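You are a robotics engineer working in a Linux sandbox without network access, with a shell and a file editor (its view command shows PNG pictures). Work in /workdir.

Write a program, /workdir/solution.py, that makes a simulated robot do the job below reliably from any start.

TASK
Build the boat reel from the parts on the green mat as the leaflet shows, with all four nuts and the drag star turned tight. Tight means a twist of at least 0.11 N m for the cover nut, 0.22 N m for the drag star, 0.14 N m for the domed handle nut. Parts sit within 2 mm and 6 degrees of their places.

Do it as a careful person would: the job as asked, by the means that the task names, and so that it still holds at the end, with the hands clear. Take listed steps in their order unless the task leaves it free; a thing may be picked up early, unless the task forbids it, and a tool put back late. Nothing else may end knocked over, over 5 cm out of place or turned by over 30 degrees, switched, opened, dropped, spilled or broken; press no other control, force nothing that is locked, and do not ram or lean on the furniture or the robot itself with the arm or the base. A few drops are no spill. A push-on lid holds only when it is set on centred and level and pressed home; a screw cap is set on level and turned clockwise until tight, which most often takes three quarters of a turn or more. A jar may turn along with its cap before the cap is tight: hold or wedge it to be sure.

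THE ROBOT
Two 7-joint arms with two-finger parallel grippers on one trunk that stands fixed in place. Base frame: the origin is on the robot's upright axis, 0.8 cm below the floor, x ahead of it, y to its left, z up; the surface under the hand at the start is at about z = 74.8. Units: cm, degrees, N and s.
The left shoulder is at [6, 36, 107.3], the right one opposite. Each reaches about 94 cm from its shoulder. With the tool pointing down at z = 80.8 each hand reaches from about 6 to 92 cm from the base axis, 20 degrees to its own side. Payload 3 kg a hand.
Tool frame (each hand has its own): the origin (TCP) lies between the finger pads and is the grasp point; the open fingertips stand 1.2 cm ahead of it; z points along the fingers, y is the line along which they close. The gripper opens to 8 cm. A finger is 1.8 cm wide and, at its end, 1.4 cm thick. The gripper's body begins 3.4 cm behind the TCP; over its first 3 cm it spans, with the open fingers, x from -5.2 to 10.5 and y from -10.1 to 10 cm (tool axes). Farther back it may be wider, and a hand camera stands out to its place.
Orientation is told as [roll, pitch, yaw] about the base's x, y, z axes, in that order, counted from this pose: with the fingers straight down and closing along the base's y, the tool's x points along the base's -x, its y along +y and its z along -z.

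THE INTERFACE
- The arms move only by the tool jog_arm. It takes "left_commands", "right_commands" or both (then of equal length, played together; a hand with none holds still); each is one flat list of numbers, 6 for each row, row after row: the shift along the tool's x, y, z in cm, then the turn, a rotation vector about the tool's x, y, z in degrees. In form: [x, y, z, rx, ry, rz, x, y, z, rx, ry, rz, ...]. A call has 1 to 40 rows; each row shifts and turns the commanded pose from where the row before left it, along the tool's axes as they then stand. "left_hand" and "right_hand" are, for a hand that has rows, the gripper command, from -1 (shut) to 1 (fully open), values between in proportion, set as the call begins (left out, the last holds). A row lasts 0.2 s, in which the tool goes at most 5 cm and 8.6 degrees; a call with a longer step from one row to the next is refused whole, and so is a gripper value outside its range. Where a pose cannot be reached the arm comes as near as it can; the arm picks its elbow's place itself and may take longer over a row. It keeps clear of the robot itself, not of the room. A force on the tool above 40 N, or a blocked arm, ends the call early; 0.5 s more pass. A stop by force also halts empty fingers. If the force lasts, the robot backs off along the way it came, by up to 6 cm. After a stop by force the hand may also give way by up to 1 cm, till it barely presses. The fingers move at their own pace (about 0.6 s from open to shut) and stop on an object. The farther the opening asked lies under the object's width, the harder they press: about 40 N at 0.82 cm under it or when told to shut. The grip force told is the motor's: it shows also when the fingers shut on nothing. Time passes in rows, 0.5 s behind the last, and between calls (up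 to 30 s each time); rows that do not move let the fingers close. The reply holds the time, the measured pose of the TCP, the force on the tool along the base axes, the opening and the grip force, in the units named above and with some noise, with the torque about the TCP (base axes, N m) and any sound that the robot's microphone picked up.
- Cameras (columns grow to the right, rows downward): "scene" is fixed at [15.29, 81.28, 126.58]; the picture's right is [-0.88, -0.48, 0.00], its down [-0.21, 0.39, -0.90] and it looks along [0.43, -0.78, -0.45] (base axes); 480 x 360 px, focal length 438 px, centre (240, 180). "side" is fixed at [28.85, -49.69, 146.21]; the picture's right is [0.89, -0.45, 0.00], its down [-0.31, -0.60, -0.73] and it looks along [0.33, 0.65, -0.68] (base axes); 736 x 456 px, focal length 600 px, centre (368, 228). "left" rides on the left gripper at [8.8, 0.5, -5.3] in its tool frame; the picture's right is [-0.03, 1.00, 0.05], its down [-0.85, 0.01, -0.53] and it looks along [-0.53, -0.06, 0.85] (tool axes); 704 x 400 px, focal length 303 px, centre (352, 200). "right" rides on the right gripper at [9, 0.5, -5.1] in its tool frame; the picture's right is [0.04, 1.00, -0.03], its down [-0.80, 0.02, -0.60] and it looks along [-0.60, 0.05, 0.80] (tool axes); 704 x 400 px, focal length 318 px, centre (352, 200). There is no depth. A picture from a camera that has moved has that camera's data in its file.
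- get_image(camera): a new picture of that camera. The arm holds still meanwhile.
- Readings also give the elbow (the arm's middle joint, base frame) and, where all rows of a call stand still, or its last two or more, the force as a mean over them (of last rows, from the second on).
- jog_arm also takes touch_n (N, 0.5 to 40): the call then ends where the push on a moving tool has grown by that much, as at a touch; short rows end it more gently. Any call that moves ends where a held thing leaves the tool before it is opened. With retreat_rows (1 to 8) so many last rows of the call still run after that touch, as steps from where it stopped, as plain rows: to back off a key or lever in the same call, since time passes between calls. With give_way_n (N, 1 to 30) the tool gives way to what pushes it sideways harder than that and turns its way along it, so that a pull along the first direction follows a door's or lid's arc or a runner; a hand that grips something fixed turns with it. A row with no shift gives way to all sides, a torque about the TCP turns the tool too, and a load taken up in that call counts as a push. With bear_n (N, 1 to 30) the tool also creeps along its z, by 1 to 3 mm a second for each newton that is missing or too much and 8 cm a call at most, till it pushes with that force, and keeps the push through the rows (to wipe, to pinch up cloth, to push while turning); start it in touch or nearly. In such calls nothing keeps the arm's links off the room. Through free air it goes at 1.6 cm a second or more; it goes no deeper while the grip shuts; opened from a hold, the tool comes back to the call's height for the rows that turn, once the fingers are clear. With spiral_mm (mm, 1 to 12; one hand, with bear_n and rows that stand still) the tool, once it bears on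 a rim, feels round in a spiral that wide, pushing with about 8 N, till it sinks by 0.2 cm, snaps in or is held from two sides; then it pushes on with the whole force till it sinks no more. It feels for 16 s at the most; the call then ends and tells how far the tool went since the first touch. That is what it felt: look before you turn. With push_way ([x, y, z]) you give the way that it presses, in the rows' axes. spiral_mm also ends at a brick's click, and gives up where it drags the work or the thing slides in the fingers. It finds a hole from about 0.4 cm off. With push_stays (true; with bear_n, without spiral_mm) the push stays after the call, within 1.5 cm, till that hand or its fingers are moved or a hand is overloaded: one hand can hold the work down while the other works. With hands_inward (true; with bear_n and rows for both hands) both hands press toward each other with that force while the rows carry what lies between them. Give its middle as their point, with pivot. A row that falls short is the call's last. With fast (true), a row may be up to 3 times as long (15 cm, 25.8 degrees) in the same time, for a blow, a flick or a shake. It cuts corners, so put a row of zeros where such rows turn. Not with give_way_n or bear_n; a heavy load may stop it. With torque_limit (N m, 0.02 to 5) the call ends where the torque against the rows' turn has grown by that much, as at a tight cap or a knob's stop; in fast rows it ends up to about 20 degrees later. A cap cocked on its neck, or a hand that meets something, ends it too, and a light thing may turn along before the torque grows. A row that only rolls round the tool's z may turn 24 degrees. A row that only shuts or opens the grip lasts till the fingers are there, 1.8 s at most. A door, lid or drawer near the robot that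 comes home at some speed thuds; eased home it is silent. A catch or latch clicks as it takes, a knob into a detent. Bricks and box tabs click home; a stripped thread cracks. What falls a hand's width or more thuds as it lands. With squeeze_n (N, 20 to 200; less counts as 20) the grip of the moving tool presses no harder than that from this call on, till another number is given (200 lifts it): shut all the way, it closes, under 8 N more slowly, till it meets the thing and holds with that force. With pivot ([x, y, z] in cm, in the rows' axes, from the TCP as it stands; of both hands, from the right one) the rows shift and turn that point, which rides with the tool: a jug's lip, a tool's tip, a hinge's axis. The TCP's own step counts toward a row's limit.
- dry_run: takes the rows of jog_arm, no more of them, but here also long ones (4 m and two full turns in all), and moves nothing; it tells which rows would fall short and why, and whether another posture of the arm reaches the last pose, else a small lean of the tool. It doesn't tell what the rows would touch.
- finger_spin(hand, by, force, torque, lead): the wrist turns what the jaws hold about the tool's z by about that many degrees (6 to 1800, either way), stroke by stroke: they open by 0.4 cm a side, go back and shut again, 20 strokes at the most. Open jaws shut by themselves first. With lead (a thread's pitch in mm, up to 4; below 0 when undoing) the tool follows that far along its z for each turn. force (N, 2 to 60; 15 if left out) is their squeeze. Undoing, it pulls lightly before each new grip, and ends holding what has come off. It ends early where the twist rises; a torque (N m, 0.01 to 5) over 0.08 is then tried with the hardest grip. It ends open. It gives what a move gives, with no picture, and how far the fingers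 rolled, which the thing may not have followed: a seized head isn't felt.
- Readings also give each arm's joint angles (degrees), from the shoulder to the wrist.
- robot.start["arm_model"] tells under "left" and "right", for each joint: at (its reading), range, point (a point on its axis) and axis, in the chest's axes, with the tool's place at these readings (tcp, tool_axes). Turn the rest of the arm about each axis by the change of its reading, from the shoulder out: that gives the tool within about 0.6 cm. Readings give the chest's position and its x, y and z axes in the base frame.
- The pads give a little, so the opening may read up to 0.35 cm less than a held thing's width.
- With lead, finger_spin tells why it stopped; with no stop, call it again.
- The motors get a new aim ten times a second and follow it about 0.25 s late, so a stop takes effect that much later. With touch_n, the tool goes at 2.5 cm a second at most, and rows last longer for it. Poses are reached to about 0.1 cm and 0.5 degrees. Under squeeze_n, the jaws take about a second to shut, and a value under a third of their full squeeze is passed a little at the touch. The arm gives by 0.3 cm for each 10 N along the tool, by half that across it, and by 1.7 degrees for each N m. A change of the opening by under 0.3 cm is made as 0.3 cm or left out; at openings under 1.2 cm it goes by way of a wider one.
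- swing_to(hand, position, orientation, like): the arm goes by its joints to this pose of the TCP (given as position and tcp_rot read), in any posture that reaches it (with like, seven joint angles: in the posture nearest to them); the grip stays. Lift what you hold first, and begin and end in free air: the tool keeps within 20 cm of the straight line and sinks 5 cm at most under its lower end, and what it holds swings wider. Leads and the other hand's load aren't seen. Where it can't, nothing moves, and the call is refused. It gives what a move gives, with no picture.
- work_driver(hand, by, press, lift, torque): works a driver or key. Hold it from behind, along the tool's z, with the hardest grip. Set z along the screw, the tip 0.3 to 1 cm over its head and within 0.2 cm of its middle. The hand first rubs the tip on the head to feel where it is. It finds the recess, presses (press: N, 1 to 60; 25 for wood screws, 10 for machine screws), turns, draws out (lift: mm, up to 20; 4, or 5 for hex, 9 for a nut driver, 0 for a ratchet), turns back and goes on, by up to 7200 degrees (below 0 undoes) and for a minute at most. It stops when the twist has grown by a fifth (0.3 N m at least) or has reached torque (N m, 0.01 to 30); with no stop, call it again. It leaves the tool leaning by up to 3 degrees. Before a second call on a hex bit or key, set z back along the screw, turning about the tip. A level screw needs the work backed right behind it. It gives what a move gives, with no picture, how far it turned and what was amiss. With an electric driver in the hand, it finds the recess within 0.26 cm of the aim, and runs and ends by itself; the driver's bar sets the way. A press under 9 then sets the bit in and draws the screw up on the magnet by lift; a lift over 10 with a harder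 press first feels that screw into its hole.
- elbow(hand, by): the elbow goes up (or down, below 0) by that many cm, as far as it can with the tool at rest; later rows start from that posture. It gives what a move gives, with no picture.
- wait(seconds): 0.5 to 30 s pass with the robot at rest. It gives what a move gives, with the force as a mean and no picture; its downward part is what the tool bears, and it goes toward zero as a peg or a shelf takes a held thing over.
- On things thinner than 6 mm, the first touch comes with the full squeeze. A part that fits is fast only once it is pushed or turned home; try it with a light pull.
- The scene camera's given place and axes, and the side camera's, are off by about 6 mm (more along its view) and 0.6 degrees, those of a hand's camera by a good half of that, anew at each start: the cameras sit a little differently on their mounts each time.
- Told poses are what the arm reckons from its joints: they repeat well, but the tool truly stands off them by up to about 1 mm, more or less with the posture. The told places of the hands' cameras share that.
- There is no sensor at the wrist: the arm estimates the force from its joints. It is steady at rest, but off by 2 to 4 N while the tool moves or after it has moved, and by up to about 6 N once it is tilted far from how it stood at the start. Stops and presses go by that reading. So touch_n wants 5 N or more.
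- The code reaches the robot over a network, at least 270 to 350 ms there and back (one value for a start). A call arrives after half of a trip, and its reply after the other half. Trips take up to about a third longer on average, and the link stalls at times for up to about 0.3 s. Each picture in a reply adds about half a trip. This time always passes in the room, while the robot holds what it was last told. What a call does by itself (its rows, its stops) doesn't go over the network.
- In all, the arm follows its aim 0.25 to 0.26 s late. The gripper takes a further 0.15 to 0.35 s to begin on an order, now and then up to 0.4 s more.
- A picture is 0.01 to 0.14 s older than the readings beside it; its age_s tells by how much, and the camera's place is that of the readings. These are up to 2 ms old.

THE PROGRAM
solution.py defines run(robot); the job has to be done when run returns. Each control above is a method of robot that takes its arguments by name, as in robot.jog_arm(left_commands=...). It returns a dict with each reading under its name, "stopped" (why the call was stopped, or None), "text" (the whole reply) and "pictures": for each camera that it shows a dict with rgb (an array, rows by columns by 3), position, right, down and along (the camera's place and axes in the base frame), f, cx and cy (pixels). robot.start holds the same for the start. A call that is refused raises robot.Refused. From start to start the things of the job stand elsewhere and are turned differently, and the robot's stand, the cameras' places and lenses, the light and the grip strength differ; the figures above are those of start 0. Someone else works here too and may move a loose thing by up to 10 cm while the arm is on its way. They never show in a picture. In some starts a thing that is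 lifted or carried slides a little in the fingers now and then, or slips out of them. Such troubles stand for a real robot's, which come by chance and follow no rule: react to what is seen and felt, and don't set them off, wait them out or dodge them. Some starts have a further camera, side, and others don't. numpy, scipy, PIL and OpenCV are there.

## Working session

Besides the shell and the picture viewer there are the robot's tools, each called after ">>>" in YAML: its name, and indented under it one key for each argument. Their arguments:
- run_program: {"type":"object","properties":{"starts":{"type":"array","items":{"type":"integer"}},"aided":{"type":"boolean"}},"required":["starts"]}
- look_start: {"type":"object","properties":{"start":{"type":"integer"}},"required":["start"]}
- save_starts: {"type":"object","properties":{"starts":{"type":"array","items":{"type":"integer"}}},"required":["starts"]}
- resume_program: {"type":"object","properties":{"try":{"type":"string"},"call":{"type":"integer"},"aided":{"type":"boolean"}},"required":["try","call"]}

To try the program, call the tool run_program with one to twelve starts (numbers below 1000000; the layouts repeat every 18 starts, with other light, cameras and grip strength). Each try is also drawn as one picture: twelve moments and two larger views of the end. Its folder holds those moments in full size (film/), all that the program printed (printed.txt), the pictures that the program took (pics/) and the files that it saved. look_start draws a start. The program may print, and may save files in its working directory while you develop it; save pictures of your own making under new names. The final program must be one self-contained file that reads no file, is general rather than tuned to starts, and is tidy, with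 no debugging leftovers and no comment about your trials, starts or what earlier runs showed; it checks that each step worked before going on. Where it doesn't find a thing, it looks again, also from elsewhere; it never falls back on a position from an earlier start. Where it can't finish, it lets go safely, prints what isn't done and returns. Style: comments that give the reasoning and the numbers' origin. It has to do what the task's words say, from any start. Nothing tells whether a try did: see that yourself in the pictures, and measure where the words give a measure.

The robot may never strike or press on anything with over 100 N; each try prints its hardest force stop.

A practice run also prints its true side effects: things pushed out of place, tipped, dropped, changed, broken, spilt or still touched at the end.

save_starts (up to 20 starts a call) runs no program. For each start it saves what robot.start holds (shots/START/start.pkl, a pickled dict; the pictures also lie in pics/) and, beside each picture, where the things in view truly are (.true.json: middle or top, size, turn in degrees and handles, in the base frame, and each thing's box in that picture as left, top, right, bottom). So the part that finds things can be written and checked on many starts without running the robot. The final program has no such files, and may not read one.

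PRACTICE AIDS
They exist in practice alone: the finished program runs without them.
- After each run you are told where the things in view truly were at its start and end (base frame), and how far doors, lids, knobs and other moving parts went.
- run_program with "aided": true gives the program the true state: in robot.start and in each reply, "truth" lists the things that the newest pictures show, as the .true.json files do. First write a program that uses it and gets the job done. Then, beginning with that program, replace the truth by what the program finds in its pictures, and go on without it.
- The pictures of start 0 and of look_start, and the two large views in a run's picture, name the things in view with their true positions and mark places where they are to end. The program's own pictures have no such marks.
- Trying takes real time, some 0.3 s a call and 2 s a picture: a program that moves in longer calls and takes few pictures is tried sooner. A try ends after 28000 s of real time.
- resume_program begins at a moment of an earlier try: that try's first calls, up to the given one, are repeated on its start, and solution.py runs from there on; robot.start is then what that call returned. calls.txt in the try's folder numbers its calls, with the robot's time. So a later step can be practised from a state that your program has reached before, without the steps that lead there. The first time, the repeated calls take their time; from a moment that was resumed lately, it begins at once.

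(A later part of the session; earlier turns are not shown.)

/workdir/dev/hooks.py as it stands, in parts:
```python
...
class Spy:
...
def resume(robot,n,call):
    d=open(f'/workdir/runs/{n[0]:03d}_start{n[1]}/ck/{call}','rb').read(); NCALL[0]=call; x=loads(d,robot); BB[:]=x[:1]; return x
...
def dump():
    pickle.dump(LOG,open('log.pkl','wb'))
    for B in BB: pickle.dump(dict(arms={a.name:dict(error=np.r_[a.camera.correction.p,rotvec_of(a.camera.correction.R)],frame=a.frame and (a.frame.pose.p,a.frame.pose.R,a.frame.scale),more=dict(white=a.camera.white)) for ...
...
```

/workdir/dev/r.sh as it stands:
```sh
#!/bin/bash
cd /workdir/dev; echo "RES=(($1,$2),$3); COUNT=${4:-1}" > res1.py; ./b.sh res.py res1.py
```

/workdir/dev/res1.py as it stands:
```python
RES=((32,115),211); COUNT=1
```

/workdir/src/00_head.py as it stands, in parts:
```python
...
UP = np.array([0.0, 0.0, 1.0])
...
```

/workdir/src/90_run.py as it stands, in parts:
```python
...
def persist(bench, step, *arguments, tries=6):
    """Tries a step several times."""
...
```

```bash
cd /workdir; cat dev/hooks.py; cat src/90_run.py
```

```text
# ======== development hooks ========
import ctypes,resource
cv2.setNumThreads(1); LIBC=ctypes.CDLL('libc.so.6')
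import pickle,time,os,sys,traceback,io,zlib,glob
np.set_printoptions(suppress=True,precision=2,linewidth=200)
LOG=[]; TRUTH={}; NCALL=[0]; VERBOSE=[False]; TAG=['']; CK={}; T0=time.time(); BB=[]
STD=('stops so far','time_s','left_','right_','chest','left joints','right joints','taken')
def extra(r): return [l for l in r['text'].split('\n') if not l.startswith(STD)]
class Spy:
    def __init__(s,robot): s._r=robot; s._a=None; s.start=robot.start; s.Refused=robot.Refused; s.note(robot.start)
    def note(s,r):
        if r.get('truth'):
            TRUTH['now']=r['truth']
    def __getattr__(s,n):
        def f(**k):
            NCALL[0]+=1
            r=getattr(s._r,n)(**k); s.note(r); s.last=r
            a=k.get('hand') or (getattr(s,'_a',None) if n=='wait' else 'left' if 'left_commands' in k else 'right' if 'right_commands' in k else None)
            s._a=a or s._a
            if a and n not in ('dry_run','elbow'):
                o={x:y for x,y in k.items() if 'commands' not in x and x!='hand'}
                say(f'  [{NCALL[0]}]',n if n!='jog_arm' else '',a[0],{x:(round(y,2) if isinstance(y,float) else y) for x,y in o.items()} or '',r[a+'_position'],r[a+'_tcp_rot'],'F',r[a+'_force'],'T',r[a+'_ft_torque'],'w',r[a+'_gripper_width'],r[a+'_grip_force'],' | '.join(extra(r)).replace("the force on the tool changed by as much as was asked; the commanded pose now lies on the row's line, as far along as the tool got",'TOUCH'))
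            return r
        return f
def say(*a):
    with open('dbg.txt','a') as f: print(*a,file=f)
    if VERBOSE[0]: print(*a)
def look(self):
    p=dict(self.picture()); v=View(p,self.camera,self.opening); v.id=len(LOG)
    by=[f.name for f in traceback.extract_stack()[-4:-1]]
    p.update(arm=self.name,p=v.tool.p,R=v.tool.R,w=self.opening,tag='survey' if 'survey' in by else by[-1]+' '+TAG[0],call=NCALL[0],truth=TRUTH.get('now'),by=by)
    os.makedirs('views',exist_ok=True); cv2.imwrite('views/%d.png'%v.id,p['rgb']); p['rgb']=None; LOG.append(p); LIBC.malloc_trim(0)
    return v
Arm.look=look
TNAME={'bearing':'bearing','spool':'spool','bridge':'gear bridge','ratchet wheel':'ratchet','pinion':'pinion gear','drive gear':'brass drive gear','drag disc':'carbon','pressure plate':'pressure','gear cover':'gear cover','cover nut':'cover nut','spacer sleeve':'sleeve','drag star':'drag star','handle':'twin grip','handle nut':'domed'}
def true(k,p):
    T=[t for t in TRUTH.get('now',[]) if TNAME[k.name] in t['name']]
    return min(T,key=lambda t:norm(t['centre']-p)) if T else None
def vs(k,b,R=np.eye(3)):
    t=true(k,b.pose.p)
    return '' if not t else 'err %s t%d'%((np.r_[b.middle[:2],b.skin[:,2].min()]+(k is STAR)*.24*heading(t['yaw'])-(*t['centre'][:2],t['foot_top_z'][0]))@R,t['tilt'])
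def named():
    N={}
    for n,v in list(globals().items()):
        if isinstance(v,(type,Kind,Shape)) and getattr(v,'__module__',None)==Kind.__module__: N[n]=v
        if isinstance(v,Kind): N[n+'.shape']=v.shape; N[n+'.fallen']=v.fallen; N.update({f'{n}.{i}':h for i,h in enumerate(v.holds)})
    return N
def dumps(x):
    ids={id(v):n for n,v in named().items()}
    class P(pickle.Pickler):
        def persistent_id(s,o): return 'robot' if isinstance(o,Spy) else 'none' if isinstance(o,View) else ids.get(id(o))
    f=io.BytesIO(); P(f).dump(x); return zlib.compress(f.getvalue(),1)
def loads(d,robot):
    N=dict(named(),robot=robot,none=None)
    class U(pickle.Unpickler):
        def persistent_load(s,n): return N[n]
    return U(io.BytesIO(zlib.decompress(d))).load()
def resume(robot,n,call):
    d=open(f'/workdir/runs/{n[0]:03d}_start{n[1]}/ck/{call}','rb').read(); NCALL[0]=call; x=loads(d,robot); BB[:]=x[:1]; return x
def debug(w,*a):
    if w in('found','sighted'):
        k,sc,b=a; say(' ',w,len(LOG)-1,k.name,'%.2f'%sc,b.pose.p,'t%.0f'%b.pose.tilt,vs(k,b)); LOG[-1].setdefault('fit',[]).append((w,k.name,b.pose.p,b.pose.R,b.scale))
    elif w=='gripped':
        k,arm,v,b,g=a; say('  gripped',v.id,k.name,'%.2f'%match(b,[v]),'w %.2f'%(arm.opening-g.width),'load',arm.load.pose.p-g.pose.inverse().p,vs(k,b,v.tool.R)); LOG[-1].setdefault('fit',[]).append((w,k.name,b.pose.p,b.pose.R,b.scale))
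    elif w=='held':
        k,arm,v,h,b,o=a; m0,m1=match(h,[v],o),match(b,[v],o)
        say(*(('  SLID',v.id,k.name,'%.2f %.2f'%(m0,m1),(b.pose.p-h.pose.p)@v.tool.R,(rotvec_of(b.pose.R@h.pose.R.T)@v.tool.R).round(1),'old',vs(k,h,v.tool.R),'new',vs(k,b,v.tool.R)) if b is not h else ('  held',v.id,k.name,'%.2f'%m0,vs(k,h,v.tool.R)))); LOG[-1].setdefault('fit',[]).append((w,k.name,b.pose.p,b.pose.R,b.scale))
    elif w=='frame':
        f,g=a; say('  frame',f.pose.p-g.pose.p,'%.2f'%(f.pose.yaw-g.pose.yaw))
    elif w=='felt':
        p,arm,f,o,r=a; say('  felt',p.kind.name,o,f.local((arm.pose*arm.load.pose).p)-(*p.seat[:2],0),'to %.2f'%r,'w %.2f'%arm.opening)
    elif w=='placed':
        p,V,f=a; k=p.kind; b=f[2]; say('  placed',V[0].id,k.name,'%.2f rise %.2f lean %.1f'%(*f[:2],b.pose.tilt),vs(k,b))
        for v in V: LOG[v.id].setdefault('fit',[]).append((w,k.name,b.pose.p,b.pose.R,b.scale))
    elif w=='checkpoint':
        B,name,*more=a; BB[:]=[B]; os.makedirs('ck',exist_ok=True); open('ck/%d'%NCALL[0],'wb').write(dumps((B,*more))); dump(); say('CHECKPOINT',name,NCALL[0],'%ds cpu %ds %dMB'%(time.time()-T0,time.process_time(),resource.getrusage(0).ru_maxrss/1024))
    elif w=='move':
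        p,m=a; TAG[0]=p.kind.name; say('MOVE',p.kind.name,m and (m.arm.name,'cost %.1f tilt %d rake %.1f yaw %d stroke %d'%(m.cost,m.grip.tilt,m.grip.rake,m.yaw,m.stroke)))
    else: say(w,*a)
def dump():
    pickle.dump(LOG,open('log.pkl','wb'))
    for B in BB: pickle.dump(dict(arms={a.name:dict(error=np.r_[a.camera.correction.p,rotvec_of(a.camera.correction.R)],frame=a.frame and (a.frame.pose.p,a.frame.pose.R,a.frame.scale),more=dict(white=a.camera.white)) for a in B.arms},truth=B.robot.start.get('truth')),open('state.pkl','wb'))
_d0=debug
def debug(w,*a):
    if w=='candidates':
        F=sorted([f for f in a[1] if f[1]],key=lambda f:-f[0])[:5]; say('  cand',a[0].name,*['%.2f %s t%d lo%.1f;'%(s,b.middle[:2].round(1),b.pose.tilt,b.skin[:,2].min()-BB[0].level) for s,b in F])
    elif w=='lies':
        say('  lies',a[0].name,[v.id for v in a[1]],*['%d %.2f t%d lo%.1f;'%(e,s,b.pose.tilt,b.skin[:,2].min()-BB[0].level) for e,s,b in a[2]],a[2] and vs(a[0],max(a[2],key=lambda f:f[0])[2]))
    else: _d0(w,*a)
# ---------------------------------------------------------------- the job

AWKWARD = 16  # a plain move costs up to about 12


def set_aside(bench, part, worth=lambda move, spot: True):
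    """Moves the part to a free place on the mat; False if that cannot be done or is not worth it."""
    for spot in free_spots(bench, part):
        move = plan(bench, part, spot)
        if move and worth(move, spot):
            take(bench, move)
            if part.kind.flat and move.body.pose.tilt > 90 and move.grip.tilt == 0:
                move = pass_over(bench, move)
            put_down(bench, move)
            return True
    return False


def clear_round(bench, part):
    """Sets aside the loose part that crowds this one most; False if there is none."""
    def room(other):
        return norm((other.body.middle - part.body.middle)[:2]) - part.kind.radius - other.kind.radius - other.kind.height

    near = [other for other in bench.parts if other is not part and other.body and not other.done and room(other) < 2.5]
    return any(set_aside(bench, other) for other in sorted(near, key=room))


def set_up(bench, part):
    """Finds the part if its place is not known, and stands it on its foot if it has fallen over."""
    for _ in range(7):  # it may have to be freed and moved first, goes from its head by way of its side, and may topple again
        if part.body is None:
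            search_for(bench, part)
        off_its_place = norm((bench.frame.local(part.body.pose.p) - part.seat)[:2]) > 0.5
        if part.kind in bench.fallen and part.kind.falls and off_its_place and part.body is not part.inspected:
            inspect(bench, part, place_under(bench, part.body))
        if part.body is None:
            continue
        if part.body.shape is part.kind.shape:
            return
        if not (set_aside(bench, part) or clear_round(bench, part)):
            break
    part.forget()
    raise Failed('it cannot be set on its foot')


def make_room(bench, part):
    """Sets the part up, takes off what lies on it, and moves it if it stands where it will be hard to take."""
    set_up(bench, part)
    if part.done:
        return
    upper = in_the_way(bench, part)
    if upper:
        set_aside(bench, upper)
    cost = cost_ahead(bench, part, part.body)

    def easier(move, spot):
        moved = Body(part.kind.shape, Pose(spot, bench.frame.pose.R @ about_z(move.yaw)), part.body.scale)
        return max(move.cost, cost_ahead(bench, part, moved)) + 4 < cost

    if cost > AWKWARD and not set_aside(bench, part, easier) and cost == np.inf and clear_round(bench, part):
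        set_aside(bench, part)


def mount(bench, part):
    debug('checkpoint', bench, bench.parts.index(part))  #DBG
    make_room(bench, part)
    if part.done:  # it had slipped from the fingers right into its place
        return
    move = plan(bench, part)
    if move is None:
        part.forget()
        raise Failed('no hand can get at it')
    take(bench, move)
    (screw_on if part.thread else place)(bench, move)
    part.done = True


def note_loss(bench):
    """Forgets where the part of the move under way is."""
    part = bench.move.part
    if bench.move.gripped:
        bench.fallen.add(part.kind)
    else:
        bench.misses.append(part.body.middle)
    part.last_seen, part.body = (part.body or bench.move.arm).pose.p, None


def tidy_up(bench):
    """After a step that failed: puts down what is held, and lifts the hand clear."""
    move = bench.move
    if move and move.arm.load:
        put_down(bench, move)
    elif move and move.arm is bench.active:
        move.arm.grip(max(move.arm.opening, move.grip.width + LEAVE))
        move.arm.shift(4 * UP, 1.0)
    bench.move = None


def persist(bench, step, *arguments, tries=6):
    """Tries a step several times."""
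    for left in reversed(range(tries)):
        try:
            tidy_up(bench)
            step(bench, *arguments)
            bench.move = None
            return
        except (Failed, bench.robot.Refused) as error:
            debug('FAILED', error)  #DBG
            if isinstance(error, Lost):
                note_loss(bench)
            if isinstance(error, Hopeless) or not left:
                raise Failed(error) from error


def withdraw(bench):
    """Leaves the hands empty and clear of the work."""
    arm = bench.active
    with contextlib.suppress(Failed):
        persist(bench, tidy_up, tries=2)
    if arm.load:  # no better place was found: lower it where it is
        arm.shift((bench.level - arm.pose.p[2]) * UP, 0.4, touch_n=TOUCH)
        let_go(bench.move)
    with contextlib.suppress(Failed):
        persist(bench, Bench.park, arm, tries=2)


def run(robot):
    bench = Bench(robot)
    debug('bench', bench)  #DBG
    try:
        persist(bench, Bench.locate_frame, tries=2)
        persist(bench, take_stock, tries=2)
        for part in bench.parts:  # while the frame is bare, the hand gets nearest to it
            if part.body:
                with contextlib.suppress(Failed):  # it is tried again when the part's turn comes
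                    persist(bench, make_room, part, tries=3)
        for part in bench.parts:
            persist(bench, mount, part)
        print('The reel is built.')
    except Failed as error:
        print(f'Stopped: {error}. Not done:', ', '.join(part.kind.name for part in bench.parts if not part.done))
    if bench.active:
        withdraw(bench)
```

```bash
cd /workdir; cp -r src src_v5; cat > dev/res.py <<'E'
def run(robot):
    robot=Spy(robot); B=resume(robot,*RES)[0]; i=[p.done for p in B.parts].index(False)
    for p in B.parts:
        if not hasattr(p,'searches'): p.searches=0; p.inspected=None
    try:
        for part in B.parts[i:i+COUNT]: persist(B,mount,part); print('done',part.kind.name,NCALL[0])
    except Failed as e: print('GAVE UP',e)
    finally: dump()
E
dev/r.sh 32 115 211; cat src/00_head.py src/50_bench.py src/60_parts.py
```

```text
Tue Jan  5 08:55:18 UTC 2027
"""Builds the boat reel from the parts on the green mat, in the leaflet's order.

Every part is found by fitting an edge model of it to the hand cameras' pictures. It is
measured again in the fingers, brought over its place, lowered by feel, and looked at once
it is let go. Units: cm, degrees, N.
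"""
import contextlib
import copy
import functools
import itertools
import math

import cv2
import numpy as np
from scipy import ndimage, optimize
from scipy.spatial.transform import Rotation

UP = np.array([0.0, 0.0, 1.0])


class Failed(Exception):
    """A step did not work."""


class Lost(Failed):
    """A part is no longer where it was."""


class Hopeless(Failed):
    """Trying again would not help."""


# ---------------------------------------------------------------- geometry

def norm(v):
    return np.sqrt(np.einsum('...i,...i', v, v))


def unit(v):
    return np.asarray(v, float) / np.maximum(norm(v), 1e-12)[..., None]


def turn(rotvec):
    return Rotation.from_rotvec(rotvec, degrees=True).as_matrix()


def rotvec_of(R):
    return Rotation.from_matrix(R).as_rotvec(degrees=True)


def about_z(angle):
    return turn([0, 0, angle])


def heading(angle):
    return np.array([math.cos(math.radians(angle)), math.sin(math.radians(angle)), 0.0])


def azimuth(v):
    return math.degrees(math.atan2(v[1], v[0]))


def wrap(angle, period=360.0):
    return (angle + period / 2) % period - period / 2


def swing(a, b):
    """The shortest rotation that takes direction a to direction b."""
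    axis = np.cross(a, b)
    angle = math.degrees(math.atan2(norm(axis), np.dot(a, b)))
    return turn(unit(axis if norm(axis) > 1e-9 else np.cross(a, [0.6, 0.8, 0.0])) * angle)


class Pose:
    """A place p and axes R (as columns)."""

    def __init__(self, p=(0, 0, 0), R=np.eye(3)):
        self.p, self.R = np.array(p, float), np.array(R, float)

    def __call__(self, points):
        return np.asarray(points, float) @ self.R.T + self.p

    def __mul__(self, other):
        return Pose(self(other.p), self.R @ other.R)

    def inverse(self):
        return Pose(-self.R.T @ self.p, self.R.T)

    def moved(self, shift):
        return Pose(self.p + shift, self.R)

    @property
    def yaw(self):
        return azimuth(self.R[:, 0])

    @property
    def tilt(self):
        return math.degrees(math.acos(np.clip(self.R[2, 2], -1, 1)))


def about(point, rotvec):
    """A turn about an axis through the point."""
    return Pose(point, turn(rotvec)) * Pose(point).inverse()


# ---------------------------------------------------------------- the bench

REEL = 5.2  # the radius of the reel's plates


class Bench:
    """What is known to stand on the table, and moves that keep clear of it."""

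    def __init__(self, robot):
        self.robot = robot
        self.arms = [Arm(robot, 'left'), Arm(robot, 'right')]
        self.active = None
        self.frame = None
        self.ground = None
        self.first_views = []  # the pictures that the cameras were calibrated from
        self.leaflets = []
        self.boards = []
        self.parts = kit()
        self.fallen = set()  # the kinds of which a part has slipped from the fingers
        self.misses = []  # places where a part was thought to be, and was not
        self.move = None  # the Move under way

    @property
    def level(self):
        return self.frame.pose.p[2]

    @property
    def deck(self):
        """The height of the reel's topmost wide face, in the frame's axes; at first that is the side plate."""
        return max([2.3] + [p.seat[2] + p.kind.mark[2] for p in self.parts if p.done and p.kind.radii[0] > 3])

    def other(self, arm):
        return self.arms[arm is self.arms[0]]

    def bodies(self, but=()):
        return [self.frame, *self.leaflets, *(p.body for p in self.parts if p.body and p not in but)]

    def gap(self, points, but=()):
        """The least distance from the points to anything known on the table."""
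        return min(body.gap(points) for body in self.bodies(but) + self.boards)

    def wrist_gap(self, arm, tool):
        """The room round the arm's last link, and under the wrist, which comes low when the hand points away from
        the robot. That is taken for a slab, 10 cm thick and 22 cm wide, that reaches 12 cm back from joint 6."""
        wrist = arm.posture(tool)[0]
        ahead = unit(wrist - arm.shoulder)
        aside = unit(np.cross(UP, ahead))
        points = np.vstack([body.skin for body in self.bodies() if body not in self.leaflets])
        flange = min(solid.distance(tool.inverse()(points[points[:, 2] > self.level + 2.5])).min() for solid in FLANGE)
        points = (points - wrist) @ np.array([ahead, aside, np.cross(ahead, aside)]).T
        slab = min(norm(points - np.clip(points, (-12, -6, 0), (0, 6, 0))).min(), wrist[2] - self.level - BOARD.bound.z1) - 5
        return min(flange + 0.5, slab)

    def is_free(self, arm, tool, margin):
        """Whether the hand can pass this pose at speed."""
        points = tool(np.vstack([HOUSING[::3], finger_points(arm.opening)[::4], *([arm.load.skin] if arm.load else [])]))
        if self.ground:
            # A loose part may have been moved anywhere on the mat. Off it stand the neighbours' things.
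            beyond = self.ground.beyond(points)
            loose = max([BOARD.bound.z1] + [p.kind.height * p.body.scale for p in self.parts if p.body and not p.done])
            floor = np.where(beyond > 1, np.minimum(11 + beyond, 24), loose)
            for part in self.parts if arm.load is None else ():
                if part.body is None and part.kind in self.fallen and not part.kind.small:  # it may jut out from the reel
                    near = norm(self.frame.local(points)[:, :2]) < REEL + part.kind.radius
                    floor = np.maximum(floor, near * (part.entry + part.kind.height - 1))
        else:
            # Nothing on the mat is taller than the frame; the leaflet leans away from 16 cm behind that.
            floor = np.clip((self.frame.local(points)[:, 0] - 16) / math.tan(math.radians(31)), 11.5, 27)
        return ((points[:, 2] - floor).min() > self.level + margin
                and self.gap(points) > margin and self.wrist_gap(arm, tool) > margin)

    def route(self, arm, goal):
        """The lowest free way to the goal: straight, or up, across and down."""
        start, stops = arm.aim, []
        # A part that slips comes to less harm the lower it is carried, so it is raised only near its goal.
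        for rise, share in itertools.product(np.arange(0, goal.p[2] - start.p[2] - 2) if arm.load else (), (1, 0.6, 0.4, 0.2)):
            low = Pose(start.p + share * (goal.p - start.p) * (1, 1, 0) + rise * UP, goal.R)
            if self.is_free(arm, low, 1.6):
                stops.append([start, start.moved(rise * UP), low, low.moved((goal.p - low.p) * UP), goal])
        stops.append([start, goal])
        for z in np.arange(min(start.p[2], goal.p[2]) + 2, self.level + 36, 2.0):
            stops.append([start] + [end.moved(UP * (z - end.p[2])) for end in (start, goal) if z > end.p[2]] + [goal])
        # Where the way would stretch or fold the arm too far, pass a pose in mid reach.
        way = unit(unit((start.p - arm.shoulder) * (1, 1, 0)) + unit((goal.p - arm.shoulder) * (1, 1, 0)))
        roll = (arm.posture(start)[2] + arm.posture(goal)[2]) / 2
        for height, rise, fall in itertools.product((17, 28), (0, 5, 10, 20), (0, 5, 10, 20)):
            middle = Pose([*(arm.shoulder + 55 * way)[:2], self.level + height], tool_axes(azimuth(way) + arm.side * roll))
            stops.append([start, start.moved(rise * UP), middle, goal.moved(fall * UP), goal])
        for corners in stops:
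            legs = [arm.between(a, b) for a, b in zip(corners, corners[1:])]
            if not all(arm.spare(pose) > min(0, arm.spare(start) - 0.1) for leg in legs for pose in leg):
                continue
            # Straight up from the start and down to the goal was checked when these were chosen.
            across = [pose for a, b in zip(corners, corners[1:]) if norm((a.p - b.p)[:2]) + norm(a.R - b.R).sum() > 0.01
                      for pose in [a] + arm.between(a, b, 2.0)]
            if all(self.is_free(arm, pose, 1.6) for pose in across):
                return [pose for leg in legs for pose in leg + leg[-1:]]
        return None

    def travel(self, arm, goal):
        for _ in range(3):
            poses = self.route(arm, goal)
            if poses is None:
                break
            arrived = arm.follow(poses, rest=1)
            arm.check_load()
            arm.lift_elbow()
            if arrived:
                return
        raise Failed(f'the {arm.name} hand found no way')

    def park(self, arm):
        way = arm.side * 35
        self.travel(arm, Pose([*(arm.shoulder + 42 * heading(way))[:2], self.level + 34], tool_axes(way)))

    def use(self, arm):
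        """Parks the other arm out to its own side, and calibrates this one's camera at first use."""
        if arm is not self.active:
            self.park(self.other(arm))
            self.active = arm
        if arm.frame is None:
            self.calibrate(arm)
        for part in self.parts:
            if part.done:
                part.body = part.body.at(arm.frame.pose * self.frame.pose.inverse() * part.body.pose)
        self.frame = arm.frame

    def locate_frame(self):
        """Looks from where the hands start, and if need be from high above the table's middle."""
        level = 74.0  # the surface's told height is 74.8, give or take a centimetre or two
        found = [find_frame(arm.look(), level) for arm in self.arms]
        for x, arm in itertools.product((58, 46, 68), self.arms):
            if max(score for score, _ in found) > 0.5:
                break
            arm.go(Pose((x, 18 * arm.side, level + 36), tool_axes(0, 20)), rest=1)
            found.append(find_frame(arm.look(), level))
        score, frame = max(found, key=lambda f: f[0])
        if score < 0.5:
            raise Failed('the frame was not found')
        self.frame = frame

    def overhead(self, arm, eyes):
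        """Tool poses, all turned alike, that put the camera at these places looking down, or as
        much nearer to the shoulder, or higher, as the reach and the things on the table demand."""
        way, now = azimuth(eyes[0] - arm.shoulder), arm.posture(arm.aim)[2]
        rolls = sorted((-180, -135, -90, -45, 0, 45, 90), key=lambda roll: abs(roll - now) + roll % 180)
        shifts = [0 * UP] + [far * off for far in range(2, 24, 2) for off in (-heading(way), UP - heading(way) / 2)]
        for shift, tilt, roll in itertools.product(shifts, (32, 22, 10), rolls):
            axes = tool_axes(way + arm.side * roll, tilt)
            poses = [Pose(eye + shift - axes @ arm.camera.mount.p, axes) for eye in eyes]
            if all(arm.spare(pose) > 1 and self.is_free(arm, pose, 2.0) for pose in poses) and self.route(arm, poses[0]):
                return poses
        return []

    def calibrate(self, arm):
        """Takes pictures of the frame from five places, each with another opening of the fingers."""
        ahead = unit((self.frame.pose.p - arm.shoulder) * (1, 1, 0))
        axes = np.array([ahead, np.cross(UP, ahead), UP])
        eyes = self.frame.pose.p + np.array([(0, 0, 36), (-2, 10, 27), (4, 0, 26), (-2, -10, 27), (-5, 0, 24)]) @ axes
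        views = []
        for pose, opening in zip(self.overhead(arm, eyes), (0.5, 2.0, 4.0, 6.0, 8.0)):
            self.travel(arm, pose)
            arm.grip(opening)
            views.append(arm.look())
        if not views:
            raise Failed(f'the {arm.name} camera cannot be brought over the frame')
        self.frame = arm.frame = calibrated(arm.camera, views, self.frame)
        balance(arm.camera, views, arm.frame)
        self.first_views += views

    def look_down(self, eyes):
        """Pictures from above these places, each taken by the arm whose shoulder is nearer."""
        views = []
        for arm in sorted(self.arms, key=lambda arm: arm is not self.active):
            for eye in eyes:
                if arm is min(self.arms, key=lambda arm: norm(eye - arm.shoulder)):
                    self.use(arm)
                    for pose in self.overhead(arm, [eye]):
                        self.travel(arm, pose)
                        views.append(arm.look())
        return views

    def survey(self):
        """Pictures of the whole mat, from a ring of places round the frame."""
        self.use(self.active or self.arms[0])
        ring = [(10, 0), (10, 22), (-3, 22), (-16, 22), (-16, 0), (-16, -22), (-3, -22), (10, -22)]
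        views = self.look_down([self.frame.pose([x, y, 26]) for x, y in ring])
        if self.other(self.active).frame is None:
            self.use(self.other(self.active))
        return views


# ---------------------------------------------------------------- the parts and their places

SEAT_YAWS = {BRIDGE: [0], COVER: [0], HANDLE: [-90, 90]}  # the handle's slot fits the flats of the shaft
SEATED = 0.3  # heights are known to about 0.15 cm, and what could stop a part short is at least 0.4 cm higher


class Part:
    """One part of the kit. seat: its place in the frame's axes. entry: the height in those axes at
    which its foot first meets what guides it."""

    def __init__(self, kind, at, z, entry, thread=None):
        self.kind, self.seat, self.entry, self.thread = kind, np.array([*at, z]), entry, thread
        self.body = None  # where it is; None while that is not known, or while it is held
        self.inspected = None  # the body as a close look last showed it
        self.last_seen = None
        self.searches = 0  # how often it has been searched for in vain
        self.blocked = []  # tool poses that met something unknown on the way down to it
        self.done = False

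    def release(self, tips):
        """The height to which the hand lowers it. Over the drive shaft the palm would meet the shaft's tip
        with the fingertips at 10.4, so a ring is let go well down the shaft and slides the rest."""
        if self.thread:
            return self.thread.start
        return max(self.seat[2], 10.95 - tips) if tuple(self.seat[:2]) == SHAFT else self.seat[2]

    def forget(self):
        if self.body:
            self.body, self.last_seen = None, self.body.pose.p

    def pose_on(self, frame, yaw, z):
        return Pose(frame.point([*self.seat[:2], z]), frame.pose.R @ about_z(yaw))

    def seated(self, frame, yaw):
        return Body(self.kind.shape, self.pose_on(frame, yaw, self.seat[2]), frame.scale)


class Thread:
    """start: height at which it takes. pitch in cm. torque: the twist that counts as tight, in N m."""

    def __init__(self, start, pitch, torque):
        self.start, self.pitch, self.torque = start, pitch, torque


def kit():
    """The parts in the leaflet's order. Each seat's height is the sum of what lies under it."""
    middle, post_tips, shaft_tip = (0, 0), 11.5, 15.0
    return [Part(BEARING, middle, 2.35, 2.72), Part(SPOOL, middle, 2.55, 3.35), Part(BRIDGE, middle, 7.6, post_tips),
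            Part(RATCHET, SHAFT, 8.0, shaft_tip), Part(PINION, middle, 8.0, 9.65), Part(GEAR, SHAFT, 8.4, shaft_tip),
            Part(DISC, SHAFT, 9.4, shaft_tip), Part(PLATE, SHAFT, 9.6, shaft_tip), Part(COVER, middle, 8.0, shaft_tip),
            *(Part(NUT, post, 10.6, post_tips, Thread(11.1, 0.08, 0.11)) for post in POSTS),
            Part(SLEEVE, SHAFT, 10.5, shaft_tip), Part(STAR, SHAFT, 12.2, shaft_tip, Thread(12.65, 0.1, 0.22)),
            Part(HANDLE, SHAFT, 13.4, shaft_tip), Part(CAP, SHAFT, 14.0, shaft_tip, Thread(14.5, 0.08, 0.14))]


def levelled(body):
    """A fitted lean of a few degrees is noise."""
    axis = body.pose.R[:, 2]
    return body if 10 < body.pose.tilt < 170 else body.at(Pose(body.pose.p, swing(axis, np.sign(axis[2]) * UP) @ body.pose.R))


def place_under(bench, body):
    """The place from which the search for a part's pose looks 1.1 cm up: the table, unless it lies on the reel."""
    foot = body.skin[:, 2].min()
    return np.array([*body.middle[:2], bench.level if foot < bench.level + 2.1 else foot - 0.5])


def floating(bench, body):
    """Up to 0.3 for a fit that rests neither on the table nor on the reel, which makes it less likely."""
    foot, on_reel = body.skin[:, 2].min(), norm(bench.frame.local(body.middle)[:2]) < REEL
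    return np.clip(abs(foot - bench.level - on_reel * bench.deck * bench.frame.scale) - 0.25, 0, 0.3)


def is_new(bench, part, point):
    """Whether a thing seen at that point can be the part. What has lain off the mat all along is a neighbour's."""
    return ((bench.ground.beyond(point) < (2 if part.kind in bench.fallen else 9) or bench.ground.has_changed(point))
            and all(body.gap(point[None]) > 0.05 and norm((body.middle - point)[:2]) > 0.7 for body in bench.bodies([part])))


def ranked(bench, part, finds):
    """The (likeness, body) that can be the part, the likeliest first: those on the mat, as the neighbours' kits have
    parts that look much the same, and not where it has been looked for in vain."""
    finds = [(score - 0.1 * sum(norm((body.middle - miss)[:2]) < 1.5 for miss in bench.misses), body)
             for score, body in finds if is_new(bench, part, body.middle)]
    return sorted(finds, key=lambda find: 0.02 * np.clip(bench.ground.beyond(find[1].middle), 0, 9) - find[0])


def find_parts(bench, views, least=0.5):
    """Looks in the views for each part whose place is not known. Returns the doubtful finds of each kind."""
    plans = [Plan(view, bench.level + 1.2, view.pose.p, 22, 0.09) for view in views]

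    def missing():
        return {part.kind: part for part in bench.parts[::-1] if part.body is None}

    def standing(kind):
        # The two flat rings come on pegs 2 cm high; a small part may lie on something 1 cm thick.
        feet = [0, 1, 2] if kind in (RATCHET, DISC) else [0, 1] if kind.radius < 3 else [0.1]
        return level_finds(kind, feet + [bench.deck] * (kind in bench.fallen), plans, bench.frame, bench.bodies())

    def accept(finds, least):
        while True:
            best = [(score - 0.02 * np.clip(bench.ground.beyond(body.middle), 0, 9), part, body) for kind, part in missing().items()
                    for score, body in ranked(bench, part, finds.get(kind, [])) if score > least]
            if not best:
                return
            score, part, body = max(best, key=lambda find: find[0])
            debug('found', part.kind, score, body)  #DBG
            part.body = levelled(body)

    accept({kind: standing(kind) for kind in missing() if kind not in bench.fallen}, 0.6)
    doubtful = {}
    for kind, part in missing().items():  # what is left may be half hidden, lean on something, or have fallen over
        finds = ranked(bench, part, standing(kind))
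        spots = [place_under(bench, body) for _, body in finds[:2 if kind.radius > 2 else 4]]
        spots += [spot for spot in bench.ground.spots(kind.radius, bench.bodies(), bench.boards)
                  if all(norm(spot - old) > 0.7 for old in spots)][:3 if kind.radius > 2 else 5]
        for spot in spots:
            finds += tilted_finds(kind, spot, views, bench.frame, bench.bodies())
        debug('candidates', kind, finds)  #DBG
        doubtful[kind] = [(score - 0.3 * floating(bench, body), body) for score, body in finds]
    accept(doubtful, least)
    return doubtful


def take_stock(bench):
    """Maps the table and finds all loose parts afresh. Returns the doubtful finds."""
    views = bench.survey()
    if bench.ground is None:
        bench.ground = Ground(bench.frame, views + bench.first_views)
        bench.leaflets = find_leaflets(views + bench.first_views, bench.ground)
        views += bench.first_views[1::7]  # two of them show what stands close to the frame
        bench.first_views = []
    else:
        bench.ground.update(views)
        bench.ground.compare(views)
    for part in bench.parts:
        if not part.done:
            part.body = None
    doubtful = find_parts(bench, views)
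    rings = [part.body for part in bench.parts if part.kind in (RATCHET, DISC)]
    if all(rings) and not bench.boards:
        bench.boards = find_boards(views, bench.frame, *(ring.pose.p for ring in rings))
    return doubtful


def over_place(bench, part, frame, views):
    """Fits the part on its seat or above it. Returns its likeness, its height over the seat and its body."""
    kind, others = part.kind, bench.bodies([part])
    seated = [part.seated(frame, yaw) for yaw in SEAT_YAWS.get(kind, range(0, kind.period or 1, 3))]
    body = scan(seated, views, np.outer(np.arange(-0.2, part.entry - part.seat[2], 0.05), UP), others)[1]
    body = refine(body, views, others, lean=3, spin=kind.spin)
    found = likeness(kind, body, views, others), frame.local(body.pose.p)[2] - part.seat[2], body
    debug('placed', part, views, found)  #DBG
    return found


def round_the_reel(bench):
    """Pictures of the reel from three sides."""
    return bench.look_down([bench.frame.point([0, 0, 27]) + 8 * heading(way) for way in (70, 180, 290)])


def at_its_place(bench, part, views):
    """The best of over_place in each of the views."""
    riders = [p.body for p in bench.parts if p.done]
    found = [over_place(bench, part, refine(bench.frame, [view], spin=1, riders=riders), [view]) for view in views]
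    return max(found, key=lambda f: f[0], default=(0.0, 0.0, None))


def look_round(bench, spot, height):
    return bench.look_down([spot + height * UP + 7 * heading(way) for way in (60, 180, 300)])


def inspect(bench, part, spot):
    """Looks for the part at one spot, from close by and from three sides. Only such pictures tell it for sure
    from other things, and whether it stands on its foot or on its head."""
    kind, others, finds = part.kind, bench.bodies([part]), []
    views = look_round(bench, spot, min(13.5 + 2.7 * kind.radius, 24))
    searches = [(spot, False)] + [(spot, True)] * (not kind.small)
    if kind is HANDLE and bench.ground.beyond(spot) > -2:  # it may be hooked over the table's edge
        searches.append((spot - 2.2 * UP, True))
    for place, thorough in searches:
        if all(score < 0.55 for _, score, _ in finds):
            for score, body in tilted_finds(kind, place, views, bench.frame, others, thorough):
                weight = max(score, 0) ** 0.3 * (0.95 if body.pose.tilt > 10 else 1) * (1 - 0.4 * floating(bench, body))
                finds.append((weight * evidence(kind, body, views, others), score, body))
    debug('lies', kind, views, finds)  #DBG
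    if finds:
        _, score, body = max(finds, key=lambda find: find[0])
        sure = score > 0.48 - 0.04 * part.searches and is_new(bench, part, body.middle)
        part.body = part.inspected = levelled(body) if sure else None
    if part.body is None:
        bench.misses.append(spot)


def look_nearby(bench, part):
    if part.last_seen is None:
        return []
    views = look_round(bench, np.array([*part.last_seen[:2], bench.level]), 23)
    bench.ground.update(views)
    return find_parts(bench, views, 0.6).get(part.kind, [])


def look_on_reel(bench, part):
    """It may have fallen right into its place, on top of the reel, or on the stand's base."""
    if part.kind not in bench.fallen:
        return []
    views, finds = round_the_reel(bench), []
    score, rise, body = at_its_place(bench, part, views)
    if score > 0.45:
        part.body = part.inspected = body
        part.done = rise < SEATED and not part.thread
    elif part.searches or part.last_seen is None or norm(bench.frame.local(part.last_seen)[:2]) < 10:
        for spot in grid(6.5, 1.25 + part.kind.radius):
            spot = bench.frame.point(spot + UP * (bench.deck if norm(spot) < REEL else 0.3))
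            finds += tilted_finds(part.kind, spot, views, bench.frame, bench.bodies())
    debug('candidates', part.kind, finds)  #DBG
    return finds


def look_all_over(bench, part):
    return take_stock(bench).get(part.kind, [])


def search_for(bench, part):
    """Looks for a part round the place where it was last seen, on the reel, over the whole mat, and
    at last wherever something unknown lies."""
    for look, least in ((look_nearby, 0.4), (look_on_reel, 0.35), (look_all_over, 0.25)):
        finds = look(bench, part)
        spots = [place_under(bench, body) for score, body in ranked(bench, part, finds) if score > least][:3]
        if look is look_all_over:
            spots += list(bench.ground.spots(part.kind.radius, bench.bodies(), bench.boards)[:2])
        for i, spot in enumerate(spots):
            if part.body is None and all(norm(spot - other) > 0.7 + 0.5 * part.kind.radius for other in spots[:i]):
                inspect(bench, part, spot)
        if part.body:
            return
    part.searches += 1
    raise Failed('it was not found')
```

>>> resume_program:
  try: "032_start115"
  call: 211
  aided: true

```text
start 115: the program ran to its end; ended at 888 s after 137 calls; force stops 0; side effects: none; picture: runs/034_start115/film.png
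truly, at the start (base frame, cm): red sealed bearing middle [54.7, 1.4, 73.6], turned -90.0 degrees; boat reel spool middle [67.7, -14.0, 76.8], turned -68.0 degrees; gear bridge middle [50.9, 24.0, 76.7], turned -26.0 degrees; pinion gear middle [47.2, 13.2, 73.9], turned -175.0 degrees; dark ratchet wheel middle [72.3, -21.8, 75.3], turned -55.0 degrees; brass drive gear middle [51.4, 9.9, 73.6], turned 165.0 degrees; carbon drag disc middle [65.0, -24.5, 75.2], turned 103.0 degrees; pressure plate middle [74.8, 10.7, 73.6], turned -147.0 degrees; gear cover middle [70.8, 30.7, 75.0], turned -141.0 degrees; white spacer sleeve middle [75.8, 14.9, 74.0], turned -165.0 degrees; twin grip handle middle [45.9, -21.3, 74.6], turned 102.0 degrees; cover nut middle [46.8, -1.9, 73.7], turned -47.0 degrees; cover nut middle [43.5, -6.0, 73.7], turned 112.0 degrees; cover nut middle [63.2, 16.9, 73.7], turned -119.0 degrees; drag star middle [56.6, 14.0, 73.6], turned -117.0 degrees; domed handle nut middle [78.9, -0.3, 73.9], turned 8.0 degrees
truly, at the end (base frame, cm): boat reel spool middle [65.3, 2.2, 79.1], turned 109.0 degrees; gear bridge middle [65.3, 2.2, 84.1], turned -97.0 degrees; pinion gear middle [65.3, 2.2, 81.7], turned -23.0 degrees; dark ratchet wheel middle [62.7, 2.5, 81.2], turned 53.0 degrees; brass drive gear middle [51.4, 9.9, 73.6], turned 165.0 degrees; carbon drag disc middle [65.0, -24.5, 75.2], turned 103.0 degrees; pressure plate middle [74.8, 10.7, 73.6], turned -147.0 degrees; gear cover middle [70.8, 30.7, 75.0], turned -141.0 degrees; white spacer sleeve middle [75.8, 14.9, 74.0], turned -165.0 degrees; twin grip handle middle [45.9, -21.3, 74.6], turned 102.0 degrees; cover nut middle [46.8, -1.9, 73.7], turned -47.0 degrees; cover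 nut middle [43.5, -6.0, 73.7], turned 112.0 degrees; cover nut middle [63.2, 16.9, 73.7], turned -119.0 degrees; drag star middle [56.6, 14.0, 73.6], turned -117.0 degrees; domed handle nut middle [52.3, -6.8, 73.9], turned 165.0 degrees; boat reel parts board middle [66.6, -18.6, 74.3], turned -68.0 degrees
done pinion 348
```

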